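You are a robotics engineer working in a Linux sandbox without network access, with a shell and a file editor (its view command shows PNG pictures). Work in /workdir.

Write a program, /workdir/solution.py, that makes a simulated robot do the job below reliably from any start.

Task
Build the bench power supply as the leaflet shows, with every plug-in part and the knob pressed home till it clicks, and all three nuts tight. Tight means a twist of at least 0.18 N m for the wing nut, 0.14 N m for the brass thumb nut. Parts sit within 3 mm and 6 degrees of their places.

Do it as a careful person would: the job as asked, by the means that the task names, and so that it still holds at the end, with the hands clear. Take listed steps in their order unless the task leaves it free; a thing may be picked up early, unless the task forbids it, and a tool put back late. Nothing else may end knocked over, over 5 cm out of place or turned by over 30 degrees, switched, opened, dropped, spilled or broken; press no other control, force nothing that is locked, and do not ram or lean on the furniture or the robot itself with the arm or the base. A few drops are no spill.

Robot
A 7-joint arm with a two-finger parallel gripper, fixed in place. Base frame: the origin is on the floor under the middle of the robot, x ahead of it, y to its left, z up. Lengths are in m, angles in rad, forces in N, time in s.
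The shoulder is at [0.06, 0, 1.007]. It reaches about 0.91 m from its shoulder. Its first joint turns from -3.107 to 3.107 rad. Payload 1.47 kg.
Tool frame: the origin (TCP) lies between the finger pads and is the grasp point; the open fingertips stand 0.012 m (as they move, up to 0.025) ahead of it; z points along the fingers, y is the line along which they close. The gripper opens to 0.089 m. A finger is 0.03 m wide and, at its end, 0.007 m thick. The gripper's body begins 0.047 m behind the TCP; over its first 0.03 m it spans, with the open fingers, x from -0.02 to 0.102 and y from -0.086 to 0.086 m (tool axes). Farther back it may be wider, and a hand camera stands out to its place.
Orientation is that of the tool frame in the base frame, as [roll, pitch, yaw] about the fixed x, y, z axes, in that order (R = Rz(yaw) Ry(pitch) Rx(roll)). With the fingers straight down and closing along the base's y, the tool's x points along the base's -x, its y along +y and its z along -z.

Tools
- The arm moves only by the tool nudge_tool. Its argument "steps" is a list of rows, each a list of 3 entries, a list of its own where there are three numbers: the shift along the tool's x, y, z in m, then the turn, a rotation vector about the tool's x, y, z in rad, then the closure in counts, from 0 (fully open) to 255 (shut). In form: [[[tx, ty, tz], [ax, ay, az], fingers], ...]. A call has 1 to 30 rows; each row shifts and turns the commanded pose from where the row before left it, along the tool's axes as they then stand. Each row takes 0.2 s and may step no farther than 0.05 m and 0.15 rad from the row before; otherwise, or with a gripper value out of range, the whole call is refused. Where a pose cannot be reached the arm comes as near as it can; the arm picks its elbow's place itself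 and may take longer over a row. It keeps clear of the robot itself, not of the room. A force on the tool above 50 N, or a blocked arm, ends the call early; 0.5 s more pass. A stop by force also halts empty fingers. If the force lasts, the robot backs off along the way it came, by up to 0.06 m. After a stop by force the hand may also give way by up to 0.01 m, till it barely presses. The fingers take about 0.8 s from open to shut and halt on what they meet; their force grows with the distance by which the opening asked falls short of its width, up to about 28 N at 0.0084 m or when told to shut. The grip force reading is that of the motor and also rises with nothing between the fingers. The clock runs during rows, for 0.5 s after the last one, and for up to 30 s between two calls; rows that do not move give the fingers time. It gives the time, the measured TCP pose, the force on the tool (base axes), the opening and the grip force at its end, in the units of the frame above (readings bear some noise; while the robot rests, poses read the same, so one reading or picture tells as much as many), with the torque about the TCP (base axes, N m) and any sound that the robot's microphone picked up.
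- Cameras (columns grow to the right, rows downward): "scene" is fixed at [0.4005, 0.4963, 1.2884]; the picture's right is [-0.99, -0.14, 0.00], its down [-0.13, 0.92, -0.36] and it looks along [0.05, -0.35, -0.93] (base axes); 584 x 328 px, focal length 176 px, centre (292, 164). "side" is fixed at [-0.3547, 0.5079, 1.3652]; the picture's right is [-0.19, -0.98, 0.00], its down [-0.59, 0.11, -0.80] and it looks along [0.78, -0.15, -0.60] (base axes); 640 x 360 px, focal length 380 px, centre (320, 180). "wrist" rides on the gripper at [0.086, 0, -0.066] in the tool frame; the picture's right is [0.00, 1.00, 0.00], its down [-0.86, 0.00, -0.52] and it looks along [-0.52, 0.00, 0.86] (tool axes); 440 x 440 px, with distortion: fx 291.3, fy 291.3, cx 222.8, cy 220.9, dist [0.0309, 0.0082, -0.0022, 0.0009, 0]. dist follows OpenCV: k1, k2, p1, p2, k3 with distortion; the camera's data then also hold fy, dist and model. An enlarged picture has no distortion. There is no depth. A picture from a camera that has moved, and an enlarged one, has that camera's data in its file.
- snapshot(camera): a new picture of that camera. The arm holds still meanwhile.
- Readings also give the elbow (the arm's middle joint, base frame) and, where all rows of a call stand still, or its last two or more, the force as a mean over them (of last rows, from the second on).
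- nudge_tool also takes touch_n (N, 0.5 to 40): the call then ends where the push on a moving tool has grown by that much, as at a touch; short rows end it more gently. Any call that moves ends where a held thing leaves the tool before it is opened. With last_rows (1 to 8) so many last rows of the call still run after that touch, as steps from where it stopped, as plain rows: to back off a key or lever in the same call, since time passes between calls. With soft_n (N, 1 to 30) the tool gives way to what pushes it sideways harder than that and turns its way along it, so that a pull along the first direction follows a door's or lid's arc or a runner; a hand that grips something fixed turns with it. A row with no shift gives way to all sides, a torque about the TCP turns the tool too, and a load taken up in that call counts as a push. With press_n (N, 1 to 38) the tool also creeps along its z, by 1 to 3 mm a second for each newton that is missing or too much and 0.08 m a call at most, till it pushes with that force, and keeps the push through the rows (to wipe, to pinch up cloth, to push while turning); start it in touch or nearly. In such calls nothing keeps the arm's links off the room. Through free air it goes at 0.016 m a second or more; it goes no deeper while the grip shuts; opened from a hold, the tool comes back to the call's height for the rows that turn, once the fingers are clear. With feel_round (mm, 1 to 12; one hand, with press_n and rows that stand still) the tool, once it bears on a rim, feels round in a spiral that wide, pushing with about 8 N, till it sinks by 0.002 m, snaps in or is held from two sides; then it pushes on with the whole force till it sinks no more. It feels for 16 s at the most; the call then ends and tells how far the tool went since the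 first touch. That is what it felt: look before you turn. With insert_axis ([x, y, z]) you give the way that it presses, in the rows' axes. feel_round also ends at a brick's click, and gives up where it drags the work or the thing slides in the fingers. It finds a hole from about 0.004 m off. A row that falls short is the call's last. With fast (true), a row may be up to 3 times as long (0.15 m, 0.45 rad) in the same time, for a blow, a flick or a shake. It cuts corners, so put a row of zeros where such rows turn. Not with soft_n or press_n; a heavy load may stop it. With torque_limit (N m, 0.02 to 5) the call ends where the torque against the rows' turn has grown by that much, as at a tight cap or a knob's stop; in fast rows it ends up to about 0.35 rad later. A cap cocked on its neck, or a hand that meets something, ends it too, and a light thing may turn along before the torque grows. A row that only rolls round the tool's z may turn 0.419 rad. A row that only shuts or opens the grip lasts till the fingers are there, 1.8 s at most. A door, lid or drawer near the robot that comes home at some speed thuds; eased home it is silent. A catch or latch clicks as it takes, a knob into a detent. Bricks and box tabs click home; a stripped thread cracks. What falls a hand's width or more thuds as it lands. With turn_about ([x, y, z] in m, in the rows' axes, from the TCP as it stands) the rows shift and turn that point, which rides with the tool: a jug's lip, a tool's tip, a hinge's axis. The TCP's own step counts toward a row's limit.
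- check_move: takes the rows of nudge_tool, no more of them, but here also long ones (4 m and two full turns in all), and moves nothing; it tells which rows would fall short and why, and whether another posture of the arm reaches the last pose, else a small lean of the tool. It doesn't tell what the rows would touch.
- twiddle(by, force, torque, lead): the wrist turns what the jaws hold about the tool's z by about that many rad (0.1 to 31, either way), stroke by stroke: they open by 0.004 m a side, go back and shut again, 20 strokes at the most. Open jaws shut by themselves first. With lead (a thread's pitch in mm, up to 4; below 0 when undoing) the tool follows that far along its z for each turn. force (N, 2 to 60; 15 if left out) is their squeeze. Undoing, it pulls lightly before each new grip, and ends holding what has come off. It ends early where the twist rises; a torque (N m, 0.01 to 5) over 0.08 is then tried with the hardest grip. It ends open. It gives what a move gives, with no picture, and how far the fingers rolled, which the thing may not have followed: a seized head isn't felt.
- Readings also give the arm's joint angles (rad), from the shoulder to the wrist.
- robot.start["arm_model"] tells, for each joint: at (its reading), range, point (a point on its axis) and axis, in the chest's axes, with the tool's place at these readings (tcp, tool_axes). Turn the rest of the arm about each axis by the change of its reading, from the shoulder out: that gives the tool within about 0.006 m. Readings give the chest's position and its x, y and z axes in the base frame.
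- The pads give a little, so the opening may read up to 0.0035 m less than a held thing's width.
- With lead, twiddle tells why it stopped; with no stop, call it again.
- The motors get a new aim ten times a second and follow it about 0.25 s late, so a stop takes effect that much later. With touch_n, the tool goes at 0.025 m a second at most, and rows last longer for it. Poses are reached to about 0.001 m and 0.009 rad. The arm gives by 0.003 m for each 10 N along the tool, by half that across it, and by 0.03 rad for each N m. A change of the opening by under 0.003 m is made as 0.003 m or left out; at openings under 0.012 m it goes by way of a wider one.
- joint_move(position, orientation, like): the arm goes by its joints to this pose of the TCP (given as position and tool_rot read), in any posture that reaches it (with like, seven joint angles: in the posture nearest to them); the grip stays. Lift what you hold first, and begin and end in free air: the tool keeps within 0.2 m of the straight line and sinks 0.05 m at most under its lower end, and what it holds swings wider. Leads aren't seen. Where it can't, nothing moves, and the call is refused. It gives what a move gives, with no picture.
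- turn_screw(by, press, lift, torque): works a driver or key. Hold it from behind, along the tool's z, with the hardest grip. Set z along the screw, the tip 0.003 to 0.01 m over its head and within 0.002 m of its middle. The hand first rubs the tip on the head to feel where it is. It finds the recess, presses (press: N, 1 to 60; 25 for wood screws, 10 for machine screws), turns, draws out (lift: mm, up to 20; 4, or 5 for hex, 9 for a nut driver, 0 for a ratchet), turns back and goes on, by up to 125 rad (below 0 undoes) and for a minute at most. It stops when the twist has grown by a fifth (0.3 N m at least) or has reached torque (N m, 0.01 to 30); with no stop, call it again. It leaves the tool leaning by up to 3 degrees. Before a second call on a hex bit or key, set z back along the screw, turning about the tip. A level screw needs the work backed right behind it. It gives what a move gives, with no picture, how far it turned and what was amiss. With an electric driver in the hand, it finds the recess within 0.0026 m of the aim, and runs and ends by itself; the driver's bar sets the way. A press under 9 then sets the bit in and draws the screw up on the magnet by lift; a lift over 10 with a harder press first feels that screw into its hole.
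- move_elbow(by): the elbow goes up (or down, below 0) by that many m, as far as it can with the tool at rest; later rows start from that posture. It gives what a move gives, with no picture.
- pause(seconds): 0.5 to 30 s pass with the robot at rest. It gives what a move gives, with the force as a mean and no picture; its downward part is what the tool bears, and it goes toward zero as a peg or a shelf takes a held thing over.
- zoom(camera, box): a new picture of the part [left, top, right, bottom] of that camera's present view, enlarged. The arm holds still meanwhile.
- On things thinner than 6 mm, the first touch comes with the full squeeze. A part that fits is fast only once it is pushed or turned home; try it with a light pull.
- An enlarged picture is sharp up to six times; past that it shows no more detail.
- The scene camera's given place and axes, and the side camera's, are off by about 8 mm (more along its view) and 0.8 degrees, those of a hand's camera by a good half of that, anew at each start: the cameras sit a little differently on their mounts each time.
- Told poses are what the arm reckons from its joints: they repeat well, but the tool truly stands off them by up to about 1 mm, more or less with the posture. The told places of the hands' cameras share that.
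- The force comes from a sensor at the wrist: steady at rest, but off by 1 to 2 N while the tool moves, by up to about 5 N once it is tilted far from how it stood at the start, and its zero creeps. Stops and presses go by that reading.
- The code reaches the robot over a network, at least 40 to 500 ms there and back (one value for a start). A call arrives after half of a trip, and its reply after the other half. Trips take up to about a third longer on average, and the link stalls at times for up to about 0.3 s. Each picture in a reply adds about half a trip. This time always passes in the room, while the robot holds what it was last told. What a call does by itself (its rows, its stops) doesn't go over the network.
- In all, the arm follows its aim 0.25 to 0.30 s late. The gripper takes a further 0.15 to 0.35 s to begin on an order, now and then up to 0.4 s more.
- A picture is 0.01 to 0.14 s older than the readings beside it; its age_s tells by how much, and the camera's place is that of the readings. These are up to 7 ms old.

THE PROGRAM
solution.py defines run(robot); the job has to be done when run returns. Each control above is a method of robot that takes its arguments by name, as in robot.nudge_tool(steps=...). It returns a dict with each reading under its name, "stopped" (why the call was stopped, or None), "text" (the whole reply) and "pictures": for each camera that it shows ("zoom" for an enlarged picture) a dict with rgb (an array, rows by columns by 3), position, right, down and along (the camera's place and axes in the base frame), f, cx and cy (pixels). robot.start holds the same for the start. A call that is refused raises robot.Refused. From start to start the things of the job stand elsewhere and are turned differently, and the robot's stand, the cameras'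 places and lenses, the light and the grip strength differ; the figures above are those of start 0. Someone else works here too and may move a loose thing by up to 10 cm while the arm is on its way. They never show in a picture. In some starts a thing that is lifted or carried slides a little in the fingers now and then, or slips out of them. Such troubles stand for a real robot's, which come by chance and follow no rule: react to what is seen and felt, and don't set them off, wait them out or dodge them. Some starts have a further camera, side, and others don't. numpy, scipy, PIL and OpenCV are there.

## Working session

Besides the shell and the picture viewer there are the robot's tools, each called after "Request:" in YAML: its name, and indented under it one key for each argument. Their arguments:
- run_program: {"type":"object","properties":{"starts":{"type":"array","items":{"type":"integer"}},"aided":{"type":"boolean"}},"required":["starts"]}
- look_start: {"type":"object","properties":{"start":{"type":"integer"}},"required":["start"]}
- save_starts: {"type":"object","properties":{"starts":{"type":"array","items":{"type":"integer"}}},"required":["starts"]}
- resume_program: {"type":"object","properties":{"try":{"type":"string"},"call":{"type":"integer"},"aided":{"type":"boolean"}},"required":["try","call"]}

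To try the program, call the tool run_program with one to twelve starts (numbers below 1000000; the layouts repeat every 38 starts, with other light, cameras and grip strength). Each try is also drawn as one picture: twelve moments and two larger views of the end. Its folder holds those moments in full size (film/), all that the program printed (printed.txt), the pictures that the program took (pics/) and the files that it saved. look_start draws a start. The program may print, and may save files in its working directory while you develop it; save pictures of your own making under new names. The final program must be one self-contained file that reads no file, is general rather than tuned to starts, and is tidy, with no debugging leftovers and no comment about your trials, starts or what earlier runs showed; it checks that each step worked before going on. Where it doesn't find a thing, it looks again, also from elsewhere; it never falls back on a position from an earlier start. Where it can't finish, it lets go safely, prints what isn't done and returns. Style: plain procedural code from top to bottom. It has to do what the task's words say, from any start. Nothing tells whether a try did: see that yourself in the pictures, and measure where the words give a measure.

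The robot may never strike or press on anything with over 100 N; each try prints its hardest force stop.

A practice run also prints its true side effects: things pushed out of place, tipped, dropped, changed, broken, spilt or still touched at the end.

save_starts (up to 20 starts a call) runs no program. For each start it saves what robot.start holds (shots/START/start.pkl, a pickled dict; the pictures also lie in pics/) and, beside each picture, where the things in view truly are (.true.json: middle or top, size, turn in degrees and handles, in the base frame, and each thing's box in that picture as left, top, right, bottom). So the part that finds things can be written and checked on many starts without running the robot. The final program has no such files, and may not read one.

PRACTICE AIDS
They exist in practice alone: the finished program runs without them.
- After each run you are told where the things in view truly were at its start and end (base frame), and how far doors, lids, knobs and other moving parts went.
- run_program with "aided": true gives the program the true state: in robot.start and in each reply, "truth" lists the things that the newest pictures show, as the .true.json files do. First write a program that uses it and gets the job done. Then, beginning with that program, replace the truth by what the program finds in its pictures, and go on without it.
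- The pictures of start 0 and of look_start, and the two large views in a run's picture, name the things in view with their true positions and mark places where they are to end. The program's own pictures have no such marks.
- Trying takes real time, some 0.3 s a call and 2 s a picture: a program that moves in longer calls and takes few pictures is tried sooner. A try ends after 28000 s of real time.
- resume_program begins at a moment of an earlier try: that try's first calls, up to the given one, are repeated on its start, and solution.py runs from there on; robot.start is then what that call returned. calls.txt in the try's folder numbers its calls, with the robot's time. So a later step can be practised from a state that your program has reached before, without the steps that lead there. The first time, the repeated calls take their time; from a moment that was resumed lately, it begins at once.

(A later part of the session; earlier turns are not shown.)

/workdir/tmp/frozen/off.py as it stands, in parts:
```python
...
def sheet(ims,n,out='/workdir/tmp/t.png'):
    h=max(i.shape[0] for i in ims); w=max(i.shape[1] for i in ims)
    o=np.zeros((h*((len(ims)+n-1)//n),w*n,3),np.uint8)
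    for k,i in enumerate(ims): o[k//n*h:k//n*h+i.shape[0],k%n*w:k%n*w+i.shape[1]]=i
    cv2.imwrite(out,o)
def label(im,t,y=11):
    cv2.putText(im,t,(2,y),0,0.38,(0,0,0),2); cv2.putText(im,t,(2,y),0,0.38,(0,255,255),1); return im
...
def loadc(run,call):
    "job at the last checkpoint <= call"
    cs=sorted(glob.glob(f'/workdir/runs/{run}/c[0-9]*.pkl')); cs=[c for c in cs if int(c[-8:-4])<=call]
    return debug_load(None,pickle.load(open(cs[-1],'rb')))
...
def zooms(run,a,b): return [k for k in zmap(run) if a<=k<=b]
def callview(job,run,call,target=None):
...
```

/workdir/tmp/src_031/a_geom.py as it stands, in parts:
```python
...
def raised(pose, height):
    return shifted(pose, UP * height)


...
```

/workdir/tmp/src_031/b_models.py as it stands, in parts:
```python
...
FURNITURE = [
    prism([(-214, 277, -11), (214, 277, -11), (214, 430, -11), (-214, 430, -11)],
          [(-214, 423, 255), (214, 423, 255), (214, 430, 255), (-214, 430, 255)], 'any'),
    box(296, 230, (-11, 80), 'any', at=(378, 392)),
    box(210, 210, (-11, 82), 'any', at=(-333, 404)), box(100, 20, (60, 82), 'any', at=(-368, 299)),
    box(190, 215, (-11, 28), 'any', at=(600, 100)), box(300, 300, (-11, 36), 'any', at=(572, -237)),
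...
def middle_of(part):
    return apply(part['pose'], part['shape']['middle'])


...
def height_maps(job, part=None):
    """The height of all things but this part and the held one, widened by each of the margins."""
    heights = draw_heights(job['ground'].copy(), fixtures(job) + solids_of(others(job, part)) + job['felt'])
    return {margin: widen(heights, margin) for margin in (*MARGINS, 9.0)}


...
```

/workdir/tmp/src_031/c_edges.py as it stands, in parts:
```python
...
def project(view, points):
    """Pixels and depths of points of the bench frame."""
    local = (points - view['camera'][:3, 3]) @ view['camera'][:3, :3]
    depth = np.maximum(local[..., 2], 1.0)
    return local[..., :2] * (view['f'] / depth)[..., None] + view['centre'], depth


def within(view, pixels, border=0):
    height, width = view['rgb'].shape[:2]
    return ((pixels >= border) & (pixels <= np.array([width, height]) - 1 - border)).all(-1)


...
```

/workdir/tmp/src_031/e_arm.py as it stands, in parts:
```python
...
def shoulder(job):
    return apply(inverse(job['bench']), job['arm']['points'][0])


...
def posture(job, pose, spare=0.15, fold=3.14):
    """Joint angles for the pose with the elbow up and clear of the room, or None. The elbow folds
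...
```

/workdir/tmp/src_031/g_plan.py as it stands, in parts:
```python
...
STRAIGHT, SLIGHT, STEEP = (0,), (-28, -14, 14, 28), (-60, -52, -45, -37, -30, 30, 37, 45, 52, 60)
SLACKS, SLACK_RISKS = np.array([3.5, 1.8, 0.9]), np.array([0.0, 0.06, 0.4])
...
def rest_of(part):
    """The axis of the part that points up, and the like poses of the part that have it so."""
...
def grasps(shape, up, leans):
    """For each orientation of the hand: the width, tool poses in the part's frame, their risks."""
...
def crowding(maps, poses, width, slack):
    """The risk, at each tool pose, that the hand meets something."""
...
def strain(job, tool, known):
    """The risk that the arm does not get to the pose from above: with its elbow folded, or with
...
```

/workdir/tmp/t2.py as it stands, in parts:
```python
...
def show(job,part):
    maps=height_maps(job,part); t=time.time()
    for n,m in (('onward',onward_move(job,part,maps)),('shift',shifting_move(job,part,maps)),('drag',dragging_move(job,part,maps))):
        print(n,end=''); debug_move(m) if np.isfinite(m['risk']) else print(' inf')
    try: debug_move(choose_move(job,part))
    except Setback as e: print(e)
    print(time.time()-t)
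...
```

Request:
run_program:
  starts: [32,33,34,35,36,37,58,69,46,48,44,47]

```text
start 32: the program ran to its end; ended at 2045 s after 1299 calls; force stops 0; side effects: none; picture: runs/031_start32/film.png
truly, at the start (base frame, m): red rubber pad middle [0.233, 0.685, 0.762], turned -45.0 degrees; copper ring transformer middle [0.132, 0.657, 0.765], turned -107.0 degrees; steel clamp disc middle [0.105, 0.558, 0.764], turned -45.0 degrees; white spacer middle [0.495, 0.072, 0.768], turned -14.0 degrees; white spacer middle [0.78, 0.16, 0.746], turned 44.0 degrees; black meter panel middle [0.325, 0.296, 0.77], turned -45.0 degrees; wing nut middle [0.331, 0.621, 0.757], turned -129.0 degrees; orange plug-in relay middle [0.598, 0.02, 0.761], turned 38.0 degrees; white plug-in relay middle [0.559, 0.103, 0.761], turned -16.0 degrees; purple plug-in relay middle [0.623, 0.271, 0.761], turned 40.0 degrees; red blade fuse middle [0.211, 0.47, 0.756], turned 179.0 degrees; yellow blade fuse middle [0.136, 0.488, 0.756], turned 140.0 degrees; finned rectifier middle [0.308, 0.673, 0.765], turned -14.0 degrees; green regulator card middle [0.66, 0.144, 0.782], turned -45.0 degrees; green terminal block middle [0.516, 0.129, 0.757], turned 85.0 degrees; blue can capacitor middle [0.54, 0.227, 0.764], turned 9.0 degrees
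truly, at the end (base frame, m): red rubber pad middle [0.404, 0.513, 0.764], turned -51.0 degrees; copper ring transformer middle [0.404, 0.512, 0.78], turned -102.0 degrees; steel clamp disc middle [0.404, 0.512, 0.797], turned -46.0 degrees; white spacer middle [0.449, 0.313, 0.78], turned -16.0 degrees; white spacer middle [0.78, 0.16, 0.746], turned 44.0 degrees; black meter panel middle [0.396, 0.367, 0.807], turned -45.0 degrees; wing nut middle [0.404, 0.513, 0.808], turned -158.0 degrees; orange plug-in relay middle [0.428, 0.416, 0.786], turned -45.0 degrees; white plug-in relay middle [0.455, 0.389, 0.786], turned -45.0 degrees; purple plug-in relay middle [0.482, 0.363, 0.786], turned -45.0 degrees; red blade fuse middle [0.35, 0.474, 0.779], turned -45.0 degrees; yellow blade fuse middle [0.383, 0.442, 0.779], turned -45.0 degrees; finned rectifier middle [0.456, 0.47, 0.783], turned 135.0 degrees; green regulator card middle [0.551, 0.362, 0.795], turned -45.0 degrees; green terminal block middle [0.5, 0.308, 0.78], turned -45.0 degrees; blue can capacitor middle [0.491, 0.435, 0.784], turned 101.0 degrees
wing nut: the wing nut slipped out of the fingers
rectifier: the rectifier is not where it was seen
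spacer: there is no room to take hold of it
spacer: there is no room to take hold of it
spacer: there is no room to take hold of it
spacer: there is no room to take hold of it
spacer: there is no room to take hold of it
spacer: there is no room to take hold of it
Skipped: the spacer could not be fitted
thumb nut: the thumb nut slipped out of the fingers
Not done: spacer

start 33: the program ran to its end; ended at 1883 s after 1061 calls; force stops 0; side effects: none; picture: runs/031_start33/film.png
truly, at the start (base frame, m): red rubber pad middle [0.233, 0.685, 0.762], turned -45.0 degrees; copper ring transformer middle [0.018, 0.578, 0.761], turned -124.0 degrees; steel clamp disc middle [0.105, 0.558, 0.764], turned -45.0 degrees; white spacer middle [0.592, 0.334, 0.768], turned -77.0 degrees; white spacer middle [0.614, 0.191, 0.768], turned 94.0 degrees; black meter panel middle [0.325, 0.296, 0.77], turned -45.0 degrees; wing nut middle [0.195, 0.412, 0.758], turned -140.0 degrees; orange plug-in relay middle [0.648, 0.228, 0.761], turned -101.0 degrees; white plug-in relay middle [0.743, 0.162, 0.761], turned -123.0 degrees; purple plug-in relay middle [0.407, 0.13, 0.756], turned -141.0 degrees; red blade fuse middle [0.207, 0.526, 0.756], turned -142.0 degrees; yellow blade fuse middle [0.359, 0.59, 0.756], turned 89.0 degrees; finned rectifier middle [0.256, 0.607, 0.765], turned 31.0 degrees; green regulator card middle [0.66, 0.144, 0.782], turned -45.0 degrees; green terminal block middle [0.693, 0.072, 0.746], turned 57.0 degrees; blue can capacitor middle [0.749, 0.221, 0.763], turned 77.0 degrees
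truly, at the end (base frame, m): red rubber pad middle [0.404, 0.513, 0.764], turned -58.0 degrees; copper ring transformer middle [0.403, 0.513, 0.78], turned -120.0 degrees; steel clamp disc middle [0.404, 0.513, 0.797], turned -49.0 degrees; white spacer middle [0.342, 0.42, 0.78], turned -80.0 degrees; white spacer middle [0.447, 0.314, 0.78], turned 87.0 degrees; black meter panel middle [0.395, 0.367, 0.807], turned -45.0 degrees; wing nut middle [0.403, 0.513, 0.808], turned -124.0 degrees; orange plug-in relay middle [0.427, 0.417, 0.786], turned -45.0 degrees; white plug-in relay middle [0.454, 0.389, 0.786], turned -45.0 degrees; purple plug-in relay middle [0.48, 0.362, 0.786], turned -45.0 degrees; red blade fuse middle [0.349, 0.475, 0.779], turned -45.0 degrees; yellow blade fuse middle [0.382, 0.442, 0.779], turned -45.0 degrees; finned rectifier middle [0.455, 0.47, 0.783], turned -45.0 degrees; green regulator card middle [0.55, 0.361, 0.794], turned -45.0 degrees; green terminal block middle [0.499, 0.307, 0.78], turned 135.0 degrees; blue can capacitor middle [0.491, 0.435, 0.784], turned -8.0 degrees
The power supply is built.

start 34: the program ran to its end; ended at 2117 s after 1175 calls; force stops 0; side effects: none; picture: runs/031_start34/film.png
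truly, at the start (base frame, m): red rubber pad middle [0.549, 0.27, 0.762], turned -90.0 degrees; copper ring transformer middle [0.455, 0.249, 0.765], turned 21.0 degrees; steel clamp disc middle [0.369, 0.27, 0.764], turned -90.0 degrees; white spacer middle [0.315, -0.226, 0.768], turned 122.0 degrees; white spacer middle [0.354, -0.358, 0.768], turned 36.0 degrees; black meter panel middle [0.339, -0.07, 0.77], turned -90.0 degrees; wing nut middle [0.346, 0.158, 0.757], turned 143.0 degrees; orange plug-in relay middle [0.526, -0.495, 0.75], turned 62.0 degrees; white plug-in relay middle [0.446, -0.366, 0.761], turned -69.0 degrees; purple plug-in relay middle [0.404, -0.23, 0.761], turned 111.0 degrees; red blade fuse middle [0.539, 0.155, 0.756], turned -178.0 degrees; yellow blade fuse middle [0.348, 0.053, 0.756], turned -128.0 degrees; finned rectifier middle [0.597, 0.215, 0.765], turned -2.0 degrees; green regulator card middle [0.469, -0.415, 0.782], turned -90.0 degrees; green terminal block middle [0.404, -0.476, 0.755], turned -90.0 degrees; blue can capacitor middle [0.297, -0.405, 0.763], turned 86.0 degrees
truly, at the end (base frame, m): red rubber pad middle [0.547, 0.028, 0.764], turned -90.0 degrees; copper ring transformer middle [0.548, 0.027, 0.78], turned 29.0 degrees; steel clamp disc middle [0.548, 0.028, 0.797], turned -88.0 degrees; white spacer middle [0.439, 0.006, 0.78], turned 121.0 degrees; white spacer middle [0.438, -0.144, 0.78], turned 24.0 degrees; black meter panel middle [0.439, -0.069, 0.807], turned -90.0 degrees; wing nut middle [0.548, 0.028, 0.808], turned -157.0 degrees; orange plug-in relay middle [0.496, -0.057, 0.786], turned -90.0 degrees; white plug-in relay middle [0.496, -0.095, 0.786], turned -90.0 degrees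; purple plug-in relay middle [0.496, -0.133, 0.786], turned -90.0 degrees; red blade fuse middle [0.483, 0.039, 0.779], turned -90.0 degrees; yellow blade fuse middle [0.483, -0.007, 0.779], turned -90.0 degrees; finned rectifier middle [0.555, -0.039, 0.783], turned 90.0 degrees; green regulator card middle [0.545, -0.183, 0.794], turned -90.0 degrees; green terminal block middle [0.47, -0.185, 0.78], turned -90.0 degrees; blue can capacitor middle [0.554, -0.133, 0.784], turned -45.0 degrees
rubber pad: the rubber pad has slid too far in the fingers
transformer: the transformer is not where it was seen
The power supply is built.

start 35: the program ran to its end; ended at 1740 s after 1130 calls; force stops 0; side effects: none; picture: runs/031_start35/film.png
truly, at the start (base frame, m): red rubber pad middle [0.162, 0.685, 0.762], turned -45.0 degrees; copper ring transformer middle [0.039, 0.667, 0.761], turned -154.0 degrees; steel clamp disc middle [0.035, 0.558, 0.764], turned -45.0 degrees; white spacer middle [0.44, 0.257, 0.768], turned -144.0 degrees; white spacer middle [0.619, 0.055, 0.757], turned -82.0 degrees; black meter panel middle [0.254, 0.296, 0.77], turned -45.0 degrees; wing nut middle [0.146, 0.573, 0.758], turned 127.0 degrees; orange plug-in relay middle [0.547, 0.189, 0.761], turned -125.0 degrees; white plug-in relay middle [0.553, 0.27, 0.761], turned 169.0 degrees; purple plug-in relay middle [0.588, 0.316, 0.761], turned -172.0 degrees; red blade fuse middle [0.198, 0.596, 0.756], turned 131.0 degrees; yellow blade fuse middle [0.227, 0.38, 0.756], turned -45.0 degrees; finned rectifier middle [0.221, 0.506, 0.765], turned 78.0 degrees; green regulator card middle [0.59, 0.144, 0.782], turned -45.0 degrees; green terminal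 block middle [0.644, 0.109, 0.754], turned -45.0 degrees; blue can capacitor middle [0.411, 0.077, 0.763], turned 47.0 degrees
truly, at the end (base frame, m): red rubber pad middle [0.334, 0.513, 0.764], turned -47.0 degrees; copper ring transformer middle [0.333, 0.513, 0.78], turned -155.0 degrees; steel clamp disc middle [0.333, 0.513, 0.797], turned -51.0 degrees; white spacer middle [0.378, 0.314, 0.78], turned -138.0 degrees; white spacer middle [0.272, 0.421, 0.78], turned -96.0 degrees; black meter panel middle [0.325, 0.368, 0.807], turned -45.0 degrees; wing nut middle [0.333, 0.513, 0.808], turned 66.0 degrees; orange plug-in relay middle [0.357, 0.417, 0.786], turned -45.0 degrees; white plug-in relay middle [0.384, 0.39, 0.786], turned -45.0 degrees; purple plug-in relay middle [0.41, 0.363, 0.786], turned -45.0 degrees; red blade fuse middle [0.279, 0.475, 0.779], turned -45.0 degrees; yellow blade fuse middle [0.312, 0.443, 0.779], turned -45.0 degrees; finned rectifier middle [0.385, 0.47, 0.783], turned 135.0 degrees; green regulator card middle [0.48, 0.361, 0.794], turned -45.0 degrees; green terminal block middle [0.428, 0.308, 0.78], turned 135.0 degrees; blue can capacitor middle [0.421, 0.435, 0.784], turned -52.0 degrees
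The power supply is built.

start 36: the program ran to its end; ended at 1670 s after 1104 calls; force stops 0; side effects: none; picture: runs/031_start36/film.png
truly, at the start (base frame, m): red rubber pad middle [0.549, 0.37, 0.762], turned -90.0 degrees; copper ring transformer middle [0.452, 0.345, 0.765], turned 177.0 degrees; steel clamp disc middle [0.369, 0.37, 0.764], turned -90.0 degrees; white spacer middle [0.489, -0.151, 0.768], turned -139.0 degrees; white spacer middle [0.412, -0.403, 0.757], turned 64.0 degrees; black meter panel middle [0.339, 0.03, 0.77], turned -90.0 degrees; wing nut middle [0.321, 0.296, 0.757], turned 145.0 degrees; orange plug-in relay middle [0.348, -0.389, 0.755], turned -100.0 degrees; white plug-in relay middle [0.329, -0.271, 0.761], turned -148.0 degrees; purple plug-in relay middle [0.576, -0.336, 0.761], turned -158.0 degrees; red blade fuse middle [0.516, 0.219, 0.756], turned 104.0 degrees; yellow blade fuse middle [0.341, 0.165, 0.756], turned 5.0 degrees; finned rectifier middle [0.569, 0.211, 0.765], turned 26.0 degrees; green regulator card middle [0.469, -0.315, 0.782], turned -90.0 degrees; green terminal block middle [0.512, -0.387, 0.746], turned 37.0 degrees; blue can capacitor middle [0.299, -0.219, 0.763], turned 85.0 degrees
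truly, at the end (base frame, m): red rubber pad middle [0.549, 0.127, 0.764], turned -86.0 degrees; copper ring transformer middle [0.549, 0.127, 0.78], turned 163.0 degrees; steel clamp disc middle [0.549, 0.128, 0.797], turned -85.0 degrees; white spacer middle [0.439, 0.105, 0.78], turned -156.0 degrees; white spacer middle [0.44, -0.044, 0.78], turned 56.0 degrees; black meter panel middle [0.44, 0.031, 0.807], turned -90.0 degrees; wing nut middle [0.549, 0.127, 0.808], turned -149.0 degrees; orange plug-in relay middle [0.497, 0.043, 0.786], turned -90.0 degrees; white plug-in relay middle [0.497, 0.005, 0.786], turned -90.0 degrees; purple plug-in relay middle [0.497, -0.033, 0.786], turned -90.0 degrees; red blade fuse middle [0.484, 0.139, 0.779], turned -90.0 degrees; yellow blade fuse middle [0.484, 0.093, 0.779], turned -90.0 degrees; finned rectifier middle [0.556, 0.06, 0.783], turned 90.0 degrees; green regulator card middle [0.545, -0.084, 0.795], turned -90.0 degrees; green terminal block middle [0.471, -0.085, 0.78], turned -90.0 degrees; blue can capacitor middle [0.555, -0.034, 0.784], turned -13.0 degrees
The power supply is built.

start 37: the program ran to its end; ended at 1720 s after 1182 calls; force stops 0; side effects: none; picture: runs/031_start37/film.png
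truly, at the start (base frame, m): red rubber pad middle [0.233, 0.685, 0.762], turned -45.0 degrees; copper ring transformer middle [0.136, 0.65, 0.765], turned 138.0 degrees; steel clamp disc middle [0.105, 0.558, 0.764], turned -45.0 degrees; white spacer middle [0.771, 0.19, 0.768], turned -113.0 degrees; white spacer middle [0.624, 0.163, 0.768], turned 28.0 degrees; black meter panel middle [0.325, 0.296, 0.77], turned -45.0 degrees; wing nut middle [0.316, 0.605, 0.757], turned -148.0 degrees; orange plug-in relay middle [0.635, 0.209, 0.761], turned 27.0 degrees; white plug-in relay middle [0.748, 0.131, 0.756], turned -45.0 degrees; purple plug-in relay middle [0.431, 0.106, 0.756], turned -134.0 degrees; red blade fuse middle [0.334, 0.676, 0.749], turned -45.0 degrees; yellow blade fuse middle [0.196, 0.483, 0.756], turned 3.0 degrees; finned rectifier middle [0.263, 0.405, 0.765], turned 56.0 degrees; green regulator card middle [0.66, 0.144, 0.782], turned -45.0 degrees; green terminal block middle [0.673, 0.093, 0.757], turned -31.0 degrees; blue can capacitor middle [0.614, -0.012, 0.753], turned 42.0 degrees
truly, at the end (base frame, m): red rubber pad middle [0.406, 0.513, 0.764], turned -44.0 degrees; copper ring transformer middle [0.406, 0.513, 0.78], turned 118.0 degrees; steel clamp disc middle [0.406, 0.513, 0.797], turned -44.0 degrees; white spacer middle [0.343, 0.42, 0.78], turned -96.0 degrees; white spacer middle [0.449, 0.314, 0.78], turned 42.0 degrees; black meter panel middle [0.396, 0.368, 0.807], turned -45.0 degrees; wing nut middle [0.405, 0.513, 0.808], turned -128.0 degrees; orange plug-in relay middle [0.428, 0.416, 0.786], turned -45.0 degrees; white plug-in relay middle [0.455, 0.389, 0.786], turned -45.0 degrees; purple plug-in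 relay middle [0.482, 0.363, 0.786], turned -45.0 degrees; red blade fuse middle [0.351, 0.475, 0.779], turned 135.0 degrees; yellow blade fuse middle [0.383, 0.442, 0.779], turned -45.0 degrees; finned rectifier middle [0.457, 0.47, 0.783], turned 135.0 degrees; green regulator card middle [0.552, 0.361, 0.795], turned -45.0 degrees; green terminal block middle [0.5, 0.307, 0.78], turned 135.0 degrees; blue can capacitor middle [0.492, 0.435, 0.784], turned 143.0 degrees
clamp disc: the clamp disc slipped out of the fingers
wing nut: the fingers closed to 13 mm instead of 32 mm
knob: the knob slipped out of the fingers
The power supply is built.

start 58: the program ran to its end; ended at 1811 s after 1240 calls; force stops 1, the hardest at 50 N; side effects: none; picture: runs/031_start58/film.png
truly, at the start (base frame, m): red rubber pad middle [0.162, 0.685, 0.762], turned -45.0 degrees; copper ring transformer middle [0.098, 0.622, 0.765], turned -45.0 degrees; steel clamp disc middle [0.035, 0.558, 0.764], turned -45.0 degrees; white spacer middle [0.428, 0.046, 0.757], turned 49.0 degrees; white spacer middle [0.414, 0.122, 0.768], turned 170.0 degrees; black meter panel middle [0.254, 0.296, 0.77], turned -45.0 degrees; wing nut middle [0.18, 0.598, 0.757], turned -136.0 degrees; orange plug-in relay middle [0.657, 0.116, 0.758], turned -45.0 degrees; white plug-in relay middle [0.499, 0.118, 0.761], turned 97.0 degrees; purple plug-in relay middle [0.547, 0.307, 0.774], turned -45.0 degrees; red blade fuse middle [0.16, 0.423, 0.756], turned 118.0 degrees; yellow blade fuse middle [0.231, 0.561, 0.756], turned 128.0 degrees; finned rectifier middle [0.137, 0.565, 0.765], turned 67.0 degrees; green regulator card middle [0.59, 0.144, 0.782], turned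 -45.0 degrees; green terminal block middle [0.634, 0.145, 0.757], turned 28.0 degrees; blue can capacitor middle [0.435, 0.176, 0.764], turned 129.0 degrees
truly, at the end (base frame, m): red rubber pad middle [0.333, 0.513, 0.764], turned -45.0 degrees; copper ring transformer middle [0.333, 0.513, 0.78], turned -29.0 degrees; steel clamp disc middle [0.333, 0.513, 0.797], turned -47.0 degrees; white spacer middle [0.376, 0.314, 0.78], turned 61.0 degrees; white spacer middle [0.271, 0.421, 0.78], turned 166.0 degrees; black meter panel middle [0.323, 0.367, 0.807], turned -45.0 degrees; wing nut middle [0.332, 0.513, 0.808], turned -127.0 degrees; orange plug-in relay middle [0.356, 0.417, 0.786], turned -45.0 degrees; white plug-in relay middle [0.383, 0.39, 0.786], turned -45.0 degrees; purple plug-in relay middle [0.409, 0.363, 0.786], turned -45.0 degrees; red blade fuse middle [0.278, 0.475, 0.779], turned -45.0 degrees; yellow blade fuse middle [0.311, 0.443, 0.779], turned -45.0 degrees; finned rectifier middle [0.384, 0.47, 0.783], turned 135.0 degrees; green regulator card middle [0.479, 0.361, 0.794], turned -45.0 degrees; green terminal block middle [0.428, 0.308, 0.78], turned -45.0 degrees; blue can capacitor middle [0.451, 0.404, 0.784], turned -60.0 degrees
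capacitor: the capacitor slipped out of the fingers
capacitor: the move was stopped: the force on the tool passed its limit at 50 N (the readings are from after the stop); the commanded pose is now the measured one
capacitor: the capacitor slipped out of the fingers
capacitor: the capacitor slipped out of the fingers
regulator card: the regulator card slipped out of the fingers
knob: there is no room to take hold of it
knob: there is no room to take hold of it
knob: there is no room to take hold of it
knob: there is no room to take hold of it
knob: there is no room to take hold of it
knob: there is no room to take hold of it
Skipped: the knob could not be fitted
Not done: knob

start 69: the program ran to its end; ended at 1682 s after 1143 calls; force stops 0; side effects: none; picture: runs/031_start69/film.png
truly, at the start (base frame, m): red rubber pad middle [0.197, 0.721, 0.762], turned -45.0 degrees; copper ring transformer middle [0.115, 0.687, 0.765], turned 106.0 degrees; steel clamp disc middle [0.07, 0.593, 0.764], turned -45.0 degrees; white spacer middle [0.644, 0.329, 0.768], turned 131.0 degrees; white spacer middle [0.541, 0.153, 0.768], turned -136.0 degrees; black meter panel middle [0.289, 0.332, 0.77], turned -45.0 degrees; wing nut middle [0.17, 0.546, 0.758], turned 127.0 degrees; orange plug-in relay middle [0.577, 0.255, 0.761], turned 27.0 degrees; white plug-in relay middle [0.534, 0.235, 0.761], turned 50.0 degrees; purple plug-in relay middle [0.579, 0.384, 0.761], turned -35.0 degrees; red blade fuse middle [0.246, 0.608, 0.756], turned -6.0 degrees; yellow blade fuse middle [0.135, 0.479, 0.756], turned -56.0 degrees; finned rectifier middle [0.222, 0.641, 0.765], turned 33.0 degrees; green regulator card middle [0.625, 0.18, 0.782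], turned -45.0 degrees; green terminal block middle [0.689, 0.136, 0.754], turned -44.0 degrees; blue can capacitor middle [0.524, 0.066, 0.763], turned 13.0 degrees
truly, at the end (base frame, m): red rubber pad middle [0.369, 0.549, 0.764], turned -49.0 degrees; copper ring transformer middle [0.369, 0.549, 0.78], turned 88.0 degrees; steel clamp disc middle [0.369, 0.549, 0.797], turned -39.0 degrees; white spacer middle [0.413, 0.35, 0.78], turned 95.0 degrees; white spacer middle [0.307, 0.456, 0.78], turned -137.0 degrees; black meter panel middle [0.36, 0.404, 0.807], turned -45.0 degrees; wing nut middle [0.369, 0.549, 0.808], turned 69.0 degrees; orange plug-in relay middle [0.393, 0.452, 0.786], turned -45.0 degrees; white plug-in relay middle [0.419, 0.426, 0.786], turned -45.0 degrees; purple plug-in relay middle [0.446, 0.399, 0.786], turned -45.0 degrees; red blade fuse middle [0.315, 0.511, 0.779], turned -45.0 degrees; yellow blade fuse middle [0.347, 0.478, 0.779], turned -45.0 degrees; finned rectifier middle [0.421, 0.506, 0.783], turned -45.0 degrees; green regulator card middle [0.515, 0.397, 0.794], turned -45.0 degrees; green terminal block middle [0.464, 0.344, 0.78], turned 135.0 degrees; blue can capacitor middle [0.456, 0.471, 0.784], turned -46.0 degrees
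terminal block: the terminal block is not where it was seen
terminal block: the terminal block is not where it was seen
The power supply is built.

start 46: the program ran to its end; ended at 1732 s after 1083 calls; force stops 0; side effects: none; picture: runs/031_start46/film.png
truly, at the start (base frame, m): red rubber pad middle [0.339, 0.65, 0.762], turned -45.0 degrees; copper ring transformer middle [0.275, 0.586, 0.765], turned -45.0 degrees; steel clamp disc middle [0.211, 0.523, 0.764], turned -45.0 degrees; white spacer middle [0.583, 0.18, 0.768], turned -124.0 degrees; white spacer middle [0.594, 0.082, 0.768], turned 175.0 degrees; black meter panel middle [0.431, 0.261, 0.77], turned -45.0 degrees; wing nut middle [0.332, 0.336, 0.758], turned -39.0 degrees; orange plug-in relay middle [0.711, -0.01, 0.761], turned -163.0 degrees; white plug-in relay middle [0.73, 0.2, 0.761], turned -70.0 degrees; purple plug-in relay middle [0.724, 0.272, 0.774], turned -45.0 degrees; red blade fuse middle [0.408, 0.626, 0.756], turned -45.0 degrees; yellow blade fuse middle [0.289, 0.519, 0.756], turned -48.0 degrees; finned rectifier middle [0.438, 0.577, 0.765], turned 33.0 degrees; green regulator card middle [0.767, 0.109, 0.782], turned -45.0 degrees; green terminal block middle [0.786, 0.026, 0.746], turned -133.0 degrees; blue can capacitor middle [0.671, 0.218, 0.772], turned -45.0 degrees
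truly, at the end (base frame, m): red rubber pad middle [0.51, 0.477, 0.764], turned -40.0 degrees; copper ring transformer middle [0.511, 0.478, 0.78], turned -55.0 degrees; steel clamp disc middle [0.511, 0.477, 0.797], turned -47.0 degrees; white spacer middle [0.555, 0.279, 0.78], turned -131.0 degrees; white spacer middle [0.449, 0.385, 0.78], turned 168.0 degrees; black meter panel middle [0.502, 0.332, 0.807], turned -45.0 degrees; wing nut middle [0.51, 0.478, 0.808], turned -40.0 degrees; orange plug-in relay middle [0.534, 0.381, 0.786], turned -45.0 degrees; white plug-in relay middle [0.561, 0.354, 0.786], turned -45.0 degrees; purple plug-in relay middle [0.588, 0.327, 0.786], turned -45.0 degrees; red blade fuse middle [0.457, 0.439, 0.779], turned -45.0 degrees; yellow blade fuse middle [0.489, 0.407, 0.779], turned -45.0 degrees; finned rectifier middle [0.563, 0.435, 0.783], turned -45.0 degrees; green regulator card middle [0.657, 0.326, 0.795], turned -45.0 degrees; green terminal block middle [0.606, 0.272, 0.78], turned 135.0 degrees; blue can capacitor middle [0.629, 0.368, 0.784], turned -51.0 degrees
The power supply is built.

start 48: the program ran to its end; ended at 1535 s after 1073 calls; force stops 0; side effects: none; picture: runs/031_start48/film.png
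truly, at the start (base frame, m): red rubber pad middle [0.162, 0.756, 0.762], turned -45.0 degrees; copper ring transformer middle [0.055, 0.73, 0.765], turned -168.0 degrees; steel clamp disc middle [0.035, 0.629, 0.764], turned -45.0 degrees; white spacer middle [0.486, 0.358, 0.768], turned -79.0 degrees; white spacer middle [0.607, 0.141, 0.757], turned 28.0 degrees; black meter panel middle [0.254, 0.367, 0.77], turned -45.0 degrees; wing nut middle [0.169, 0.501, 0.757], turned 117.0 degrees; orange plug-in relay middle [0.517, 0.275, 0.761], turned -148.0 degrees; white plug-in relay middle [0.665, 0.185, 0.755], turned -59.0 degrees; purple plug-in relay middle [0.425, 0.265, 0.761], turned 134.0 degrees; red blade fuse middle [0.172, 0.658, 0.756], turned -70.0 degrees; yellow blade fuse middle [0.134, 0.47, 0.756], turned -149.0 degrees; finned rectifier middle [0.251, 0.667, 0.765], turned 38.0 degrees; green regulator card middle [0.59, 0.215, 0.782], turned -45.0 degrees; green terminal block middle [0.658, 0.241, 0.757], turned 78.0 degrees; blue can capacitor middle [0.462, 0.332, 0.764], turned 80.0 degrees
truly, at the end (base frame, m): red rubber pad middle [0.333, 0.584, 0.764], turned -38.0 degrees; copper ring transformer middle [0.333, 0.585, 0.78], turned -166.0 degrees; steel clamp disc middle [0.333, 0.584, 0.797], turned -43.0 degrees; white spacer middle [0.376, 0.385, 0.78], turned -87.0 degrees; white spacer middle [0.271, 0.492, 0.78], turned 12.0 degrees; black meter panel middle [0.324, 0.439, 0.807], turned -45.0 degrees; wing nut middle [0.333, 0.584, 0.808], turned 17.0 degrees; orange plug-in relay middle [0.357, 0.488, 0.786], turned -45.0 degrees; white plug-in relay middle [0.383, 0.461, 0.786], turned -45.0 degrees; purple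 plug-in relay middle [0.41, 0.434, 0.786], turned -45.0 degrees; red blade fuse middle [0.279, 0.546, 0.779], turned 135.0 degrees; yellow blade fuse middle [0.311, 0.514, 0.779], turned 135.0 degrees; finned rectifier middle [0.385, 0.541, 0.783], turned -45.0 degrees; green regulator card middle [0.479, 0.432, 0.795], turned -45.0 degrees; green terminal block middle [0.428, 0.379, 0.78], turned -45.0 degrees; blue can capacitor middle [0.451, 0.475, 0.784], turned 25.0 degrees
orange relay: the fingers closed to 0 mm instead of 28 mm
The power supply is built.

start 44: the program ran to its end; ended at 2073 s after 1228 calls; force stops 0; side effects: none; picture: runs/031_start44/film.png
truly, at the start (base frame, m): red rubber pad middle [0.499, 0.32, 0.762], turned -90.0 degrees; copper ring transformer middle [0.411, 0.353, 0.765], turned 22.0 degrees; steel clamp disc middle [0.319, 0.32, 0.764], turned -90.0 degrees; white spacer middle [0.226, -0.38, 0.746], turned 89.0 degrees; white spacer middle [0.395, -0.252, 0.768], turned -78.0 degrees; black meter panel middle [0.289, -0.02, 0.77], turned -90.0 degrees; orange plug-in relay middle [0.281, -0.324, 0.761], turned 156.0 degrees; white plug-in relay middle [0.54, -0.254, 0.761], turned 163.0 degrees; purple plug-in relay middle [0.506, -0.207, 0.774], turned -107.0 degrees; red blade fuse middle [0.506, 0.277, 0.758], turned -170.0 degrees; yellow blade fuse middle [0.393, 0.224, 0.756], turned 123.0 degrees; finned rectifier middle [0.308, 0.135, 0.765], turned 14.0 degrees; green regulator card middle [0.419, -0.365, 0.782], turned -90.0 degrees; green terminal block middle [0.402, -0.288, 0.757], turned 19.0 degrees; blue can capacitor middle [0.442, -0.247, 0.764], turned -65.0 degrees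; blue can capacitor middle [0.292, -0.411, 0.764], turned 107.0 degrees
truly, at the end (base frame, m): red rubber pad middle [0.496, 0.079, 0.764], turned -93.0 degrees; copper ring transformer middle [0.496, 0.078, 0.78], turned 15.0 degrees; steel clamp disc middle [0.496, 0.079, 0.797], turned -91.0 degrees; white spacer middle [0.386, 0.056, 0.78], turned -146.0 degrees; white spacer middle [0.385, -0.094, 0.78], turned -80.0 degrees; black meter panel middle [0.386, -0.019, 0.807], turned -90.0 degrees; wing nut middle [0.496, 0.078, 0.808], turned -147.0 degrees; orange plug-in relay middle [0.443, -0.007, 0.786], turned -90.0 degrees; white plug-in relay middle [0.443, -0.045, 0.786], turned -90.0 degrees; purple plug-in relay middle [0.443, -0.083, 0.786], turned -90.0 degrees; red blade fuse middle [0.431, 0.09, 0.779], turned -90.0 degrees; yellow blade fuse middle [0.43, 0.043, 0.779], turned -90.0 degrees; finned rectifier middle [0.502, 0.011, 0.783], turned 89.0 degrees; green regulator card middle [0.492, -0.133, 0.794], turned -90.0 degrees; green terminal block middle [0.418, -0.135, 0.78], turned -90.0 degrees; blue can capacitor middle [0.502, -0.083, 0.784], turned 28.0 degrees
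transformer: the transformer is not where it was seen
purple relay: the purple relay does not come away
The power supply is built.

start 47: the program ran to its end; ended at 2032 s after 1248 calls; force stops 0; side effects: none; picture: runs/031_start47/film.png
truly, at the start (base frame, m): red rubber pad middle [0.268, 0.721, 0.762], turned -45.0 degrees; copper ring transformer middle [0.187, 0.667, 0.765], turned -117.0 degrees; steel clamp disc middle [0.141, 0.593, 0.764], turned -45.0 degrees; white spacer middle [0.461, 0.127, 0.746], turned -43.0 degrees; white spacer middle [0.614, 0.165, 0.768], turned -67.0 degrees; black meter panel middle [0.36, 0.332, 0.77], turned -45.0 degrees; wing nut middle [0.292, 0.468, 0.758], turned -86.0 degrees; orange plug-in relay middle [0.702, 0.125, 0.761], turned -35.0 degrees; white plug-in relay middle [0.75, 0.131, 0.755], turned -52.0 degrees; purple plug-in relay middle [0.623, 0.364, 0.761], turned 10.0 degrees; red blade fuse middle [0.172, 0.552, 0.756], turned 99.0 degrees; yellow blade fuse middle [0.354, 0.649, 0.756], turned 66.0 degrees; finned rectifier middle [0.382, 0.611, 0.765], turned 30.0 degrees; green regulator card middle [0.696, 0.18, 0.782], turned -45.0 degrees; green terminal block middle [0.672, 0.207, 0.757], turned 28.0 degrees; blue can capacitor middle [0.508, 0.242, 0.763], turned 40.0 degrees
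truly, at the end (base frame, m): red rubber pad middle [0.44, 0.548, 0.764], turned -42.0 degrees; copper ring transformer middle [0.439, 0.548, 0.78], turned -109.0 degrees; steel clamp disc middle [0.439, 0.548, 0.797], turned -40.0 degrees; white spacer middle [0.377, 0.456, 0.78], turned -135.0 degrees; white spacer middle [0.483, 0.349, 0.78], turned -64.0 degrees; black meter panel middle [0.431, 0.402, 0.807], turned -45.0 degrees; wing nut middle [0.439, 0.548, 0.808], turned -113.0 degrees; orange plug-in relay middle [0.463, 0.451, 0.786], turned -45.0 degrees; white plug-in relay middle [0.49, 0.424, 0.786], turned -45.0 degrees; purple plug-in relay middle [0.516, 0.397, 0.786], turned -45.0 degrees; red blade fuse middle [0.385, 0.51, 0.779], turned 135.0 degrees; yellow blade fuse middle [0.418, 0.477, 0.779], turned 135.0 degrees; finned rectifier middle [0.491, 0.505, 0.783], turned -45.0 degrees; green regulator card middle [0.585, 0.396, 0.794], turned -45.0 degrees; green terminal block middle [0.535, 0.342, 0.78], turned -44.0 degrees; blue can capacitor middle [0.558, 0.439, 0.784], turned 93.0 degrees
white relay: the white relay is not where it was seen
The power supply is built.
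```

```bash
cd /workdir/tmp; grep -n -E "SETBACK" ../runs/031_start32/log.txt ../runs/031_start58/log.txt | cut -c1-150; grep -E "spacer" ../runs/031_start32/log.txt | cut -c1-150 | head -20; grep -E "knob" ../runs/031_start58/log.txt | cut -c1-150 | head -14; cat t2.py
```

```text
../runs/031_start32/log.txt:96: 226 SETBACK wing nut the wing nut slipped out of the fingers 
../runs/031_start32/log.txt:247: 480 SETBACK rectifier the rectifier is not where it was seen 
../runs/031_start32/log.txt:542: 958 SETBACK spacer there is no room to take hold of it 
../runs/031_start32/log.txt:547: 971 SETBACK spacer there is no room to take hold of it 
../runs/031_start32/log.txt:552: 982 SETBACK spacer there is no room to take hold of it 
../runs/031_start32/log.txt:557: 993 SETBACK spacer there is no room to take hold of it 
../runs/031_start32/log.txt:562:1004 SETBACK spacer there is no room to take hold of it 
../runs/031_start32/log.txt:567:1015 SETBACK spacer there is no room to take hold of it 
../runs/031_start32/log.txt:617:1093 SETBACK thumb nut the thumb nut slipped out of the fingers 
../runs/031_start58/log.txt:198: 327 SETBACK capacitor the capacitor slipped out of the fingers 
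../runs/031_start58/log.txt:234: 386 SETBACK capacitor the move was stopped: the force on the tool passed its limit at 50 N (the readings are from aft
../runs/031_start58/log.txt:263: 431 SETBACK capacitor the capacitor slipped out of the fingers 
../runs/031_start58/log.txt:277: 456 SETBACK capacitor the capacitor slipped out of the fingers 
../runs/031_start58/log.txt:389: 635 SETBACK regulator card the regulator card slipped out of the fingers 
../runs/031_start58/log.txt:734:1182 SETBACK knob there is no room to take hold of it 
../runs/031_start58/log.txt:739:1193 SETBACK knob there is no room to take hold of it 
../runs/031_start58/log.txt:744:1204 SETBACK knob there is no room to take hold of it 
../runs/031_start58/log.txt:749:1215 SETBACK knob there is no room to take hold of it 
../runs/031_start58/log.txt:754:1226 SETBACK knob there is no room to take hold of it 
../runs/031_start58/log.txt:759:1237 SETBACK knob there is no room to take hold of it 
  48   survey spacer c0.87 e0.77 LEAN [417.97 225.47  -3.57] up [ 0.14  0.99 -0.02]
  48   survey spacer c0.86 e0.83  [278.11 -37.88  17.64] up [0. 0. 1.]
 958 SETBACK spacer there is no room to take hold of it 
 971   search spacer c0.87 e0.80  [417.51 226.47  -3.82] up [ 0.  1. -0.]
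 971   search spacer c0.87 e0.80  [417.52 226.47  -3.81] up [ 0.  1. -0.]
 971 SETBACK spacer there is no room to take hold of it 
 982   search spacer c0.93 e0.89 LEAN [417.58 226.39  -3.45] up [ 0.24  0.97 -0.03]
 982   search spacer c0.93 e0.89 LEAN [417.58 226.4   -3.43] up [ 0.18  0.98 -0.03]
 982 SETBACK spacer there is no room to take hold of it 
 993   search spacer c0.95 e0.88  [417.72 226.55  -3.96] up [0. 1. 0.]
 993   search spacer c0.95 e0.88  [417.72 226.56  -3.96] up [0. 1. 0.]
 993 SETBACK spacer there is no room to take hold of it 
1004   search spacer c0.87 e0.81  [417.82 226.39  -4.03] up [ 0.  1. -0.]
1004   search spacer c0.87 e0.81  [417.82 226.39  -4.03] up [ 0.  1. -0.]
1004 SETBACK spacer there is no room to take hold of it 
1015   search spacer c0.87 e0.77 LEAN [417.69 226.24  -3.1 ] up [ 0.18  0.98 -0.05]
1015   search spacer c0.87 e0.77 LEAN [417.68 226.25  -3.09] up [-0.59  0.8   0.05]
1015 SETBACK spacer there is no room to take hold of it 
1026   search spacer c0.94 e0.87  [417.52 226.28  -4.01] up [-0.  1.  0.]
1026   search spacer c0.94 e0.87  [417.52 226.28  -4.01] up [-0.  1.  0.]
  47   survey knob c0.63 e0.67  [-311.01  279.09    0.01] up [0. 1. 0.]
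1182 SETBACK knob there is no room to take hold of it 
1193   search knob c0.79 e0.71 LEAN [-309.98  278.65    0.2 ] up [0.01 1.   0.03]
1193   search knob c0.78 e0.71 LEAN [-310.    278.65    0.2 ] up [0.   1.   0.03]
1193 SETBACK knob there is no room to take hold of it 
1204   search knob c0.74 e0.66 LEAN [-309.87  278.83   -0.2 ] up [-0.41  0.91  0.03]
1204   search knob c0.74 e0.67 LEAN [-309.93  278.79   -0.04] up [-0.24  0.97  0.03]
1204 SETBACK knob there is no room to take hold of it 
1215   search knob c0.73 e0.66 LEAN [-309.89  278.83    0.04] up [-0.45  0.89  0.02]
1215   search knob c0.72 e0.67 LEAN [-309.89  278.89   -0.21] up [-0.41  0.91  0.02]
1215 SETBACK knob there is no room to take hold of it 
1226   search knob c0.71 e0.66 LEAN [-309.95  278.45   -0.18] up [0.83 0.56 0.01]
1226   search knob c0.73 e0.65  [-309.99  278.44   -0.17] up [0. 1. 0.]
1226 SETBACK knob there is no room to take hold of it 
from off import *
S.debug=lambda *a:print(*a)
def show(job,part):
    maps=height_maps(job,part); t=time.time()
    for n,m in (('onward',onward_move(job,part,maps)),('shift',shifting_move(job,part,maps)),('drag',dragging_move(job,part,maps))):
        print(n,end=''); debug_move(m) if np.isfinite(m['risk']) else print(' inf')
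    try: debug_move(choose_move(job,part))
    except Setback as e: print(e)
    print(time.time()-t)
if __name__=='__main__':
    d,job,part,views=loadv('/workdir/runs/029_start8/v0601_search.pkl'); job['floor']=floor_of(job); note_pose(job,part,d['found']['pose']); print(part['pose'])
    h=height_maps(job)[0.7]; x,y=(np.array([292,140])-MAP_CORNER).astype(int)
    cv2.imwrite('t.png',cv2.resize(cv2.applyColorMap(np.clip((h[y-110:y+130,x-130:x+130]+11)*5,0,255).astype('u1')[::-1],cv2.COLORMAP_JET),None,fx=2,fy=2))
    pass
    job=loadc('029_start10',926); part=job['parts'][16]; part['pose']=frame((-0.86,47.88,0)); show(job,part)
    job=loadc('029_start6',153); part=job['parts'][3]; d=pickle.load(open(sorted(glob.glob('/workdir/runs/029_start6/v0164*'))[0],'rb')); note_pose(job,part,d['found']['pose']); print(middle_of(part)); show(job,part)
    job=loadc('029_start6',126); part=job['parts'][3];  show(job,part)
```

```bash
cd /workdir/tmp; cat > q7.py <<'E'
from off import *
ims=[]
for run,a,b,P in (('031_start32',960,995,(417.6,226.4,-4)),('031_start58',1183,1230,(-310,278.7,0))):
    job=loadc(run,a); n=0; P=np.array(P,float)
    for c in zooms(run,a,b):
        v=callview(job,run,c,P)
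        px=project(v,P)[0]
        if within(v,px,40) and n<4 and v['f']>400:
            n+=1; s=330
            k=s/(2*90*v['f']/v['range']); M=np.array([[k,0,s/2-k*px[0]],[0,k,s/2-k*px[1]]])
            im=cv2.warpAffine(np.ascontiguousarray(v['rgb'][...,::-1]),M,(s,s),flags=cv2.INTER_CUBIC)
            for sol in FURNITURE[1:4]:
                for ring in (sol['low'],sol['high']):
                    q=project(v,ring)[0]*k+M[:,2]; cv2.polylines(im,[q.astype('i4')],True,(255,0,255),1)
            ims.append(label(im,'%s %d'%(run,c)))
    while len(ims)%4: ims.append(ims[-1]*0)
    print(shoulder(job))
sheet(ims,4)
E
python q7.py
```

```text
[  21.7  -396.95  255.84]
[  74.61 -344.93  255.04]
```

View /workdir/tmp/t.png

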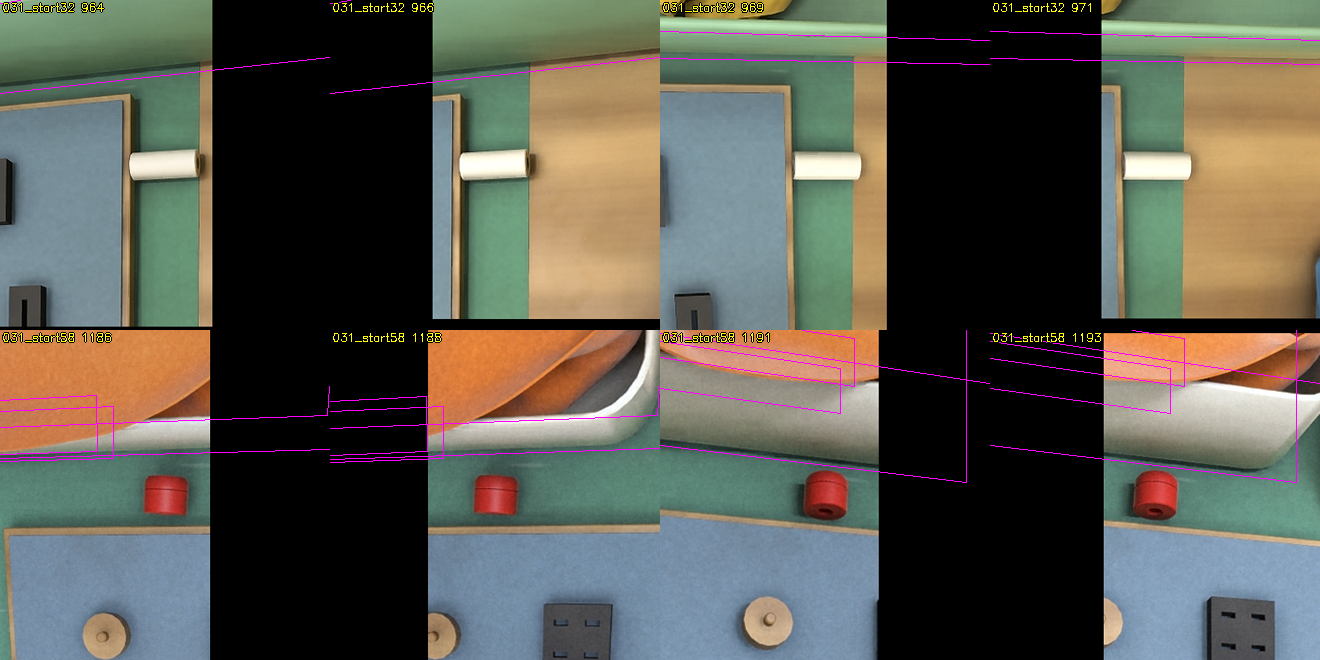

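```bash
cd /workdir/tmp; cat > q8.py <<'E'
from t2 import *
for run,c,i in (('031_start32',48,14),('031_start58',1181,19)):
    job=loadc(run,c); part=[p for p in job['parts'] if p['name']==job['parts'][i]['name'] and p['pose'] is not None and middle_of(p)[2]<3][0]
    job=loadc(run,957 if i==14 else 1181); part=[p for p in job['parts'] if p['name']==job['parts'][i]['name'] and p['pose'] is not None and middle_of(p)[2]<3][0]
    print(middle_of(part),part['pose'][:3,2]); show(job,part)
    maps=height_maps(job,part); shape=part['shape']; up,starts=rest_of(part)
    for leans in (STRAIGHT,SLIGHT,STEEP):
        for width,tools,risks in grasps(shape,up,leans):
            for st in starts:
                T=st@tools; cr=np.min([crowding(maps,T,width,s)+r for s,r in zip(SLACKS,SLACK_RISKS)],0)+risks
                k=cr.argmin()
                if np.isfinite(cr[k]): print(width,'z',T[k][:3,2],'x',T[k][:3,0],'risk %.2f'%cr[k],'strain %.2f'%strain(job,T[k],{}),[posture(job,raised(T[k],h),fold=3.1) is not None for h in (0,18,50,95)],posture(job,T[k],0.,3.1))
E
python q8.py
```

```text
[417.97 225.47  -3.6 ] [-1.    0.02 -0.02]
onward inf
shift inf
drag inf
there is no room to take hold of it
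4.60036563873291Traceback (most recent call last):
  File "/workdir/tmp/q8.py", line 6, in <module>
    maps=height_maps(job,part); shape=part['shape']; up,starts=rest_of(part)
                                                               ~~~~~~~^^^^^^
  File "/workdir/solution.py", line 1464, in rest_of
    if shape['reversible'] and pose[2, 2] < 0:
                               ~~~~^^^^^^
TypeError: 'NoneType' object is not subscriptable
```

```bash
cd /workdir/tmp; sed -i 's/; show(job,part)//' q8.py; python q8.py
```

```text
[417.97 225.47  -3.6 ] [-1.    0.02 -0.02]
[-311.01  279.09   -0.02] [0.08 1.   0.  ]
```

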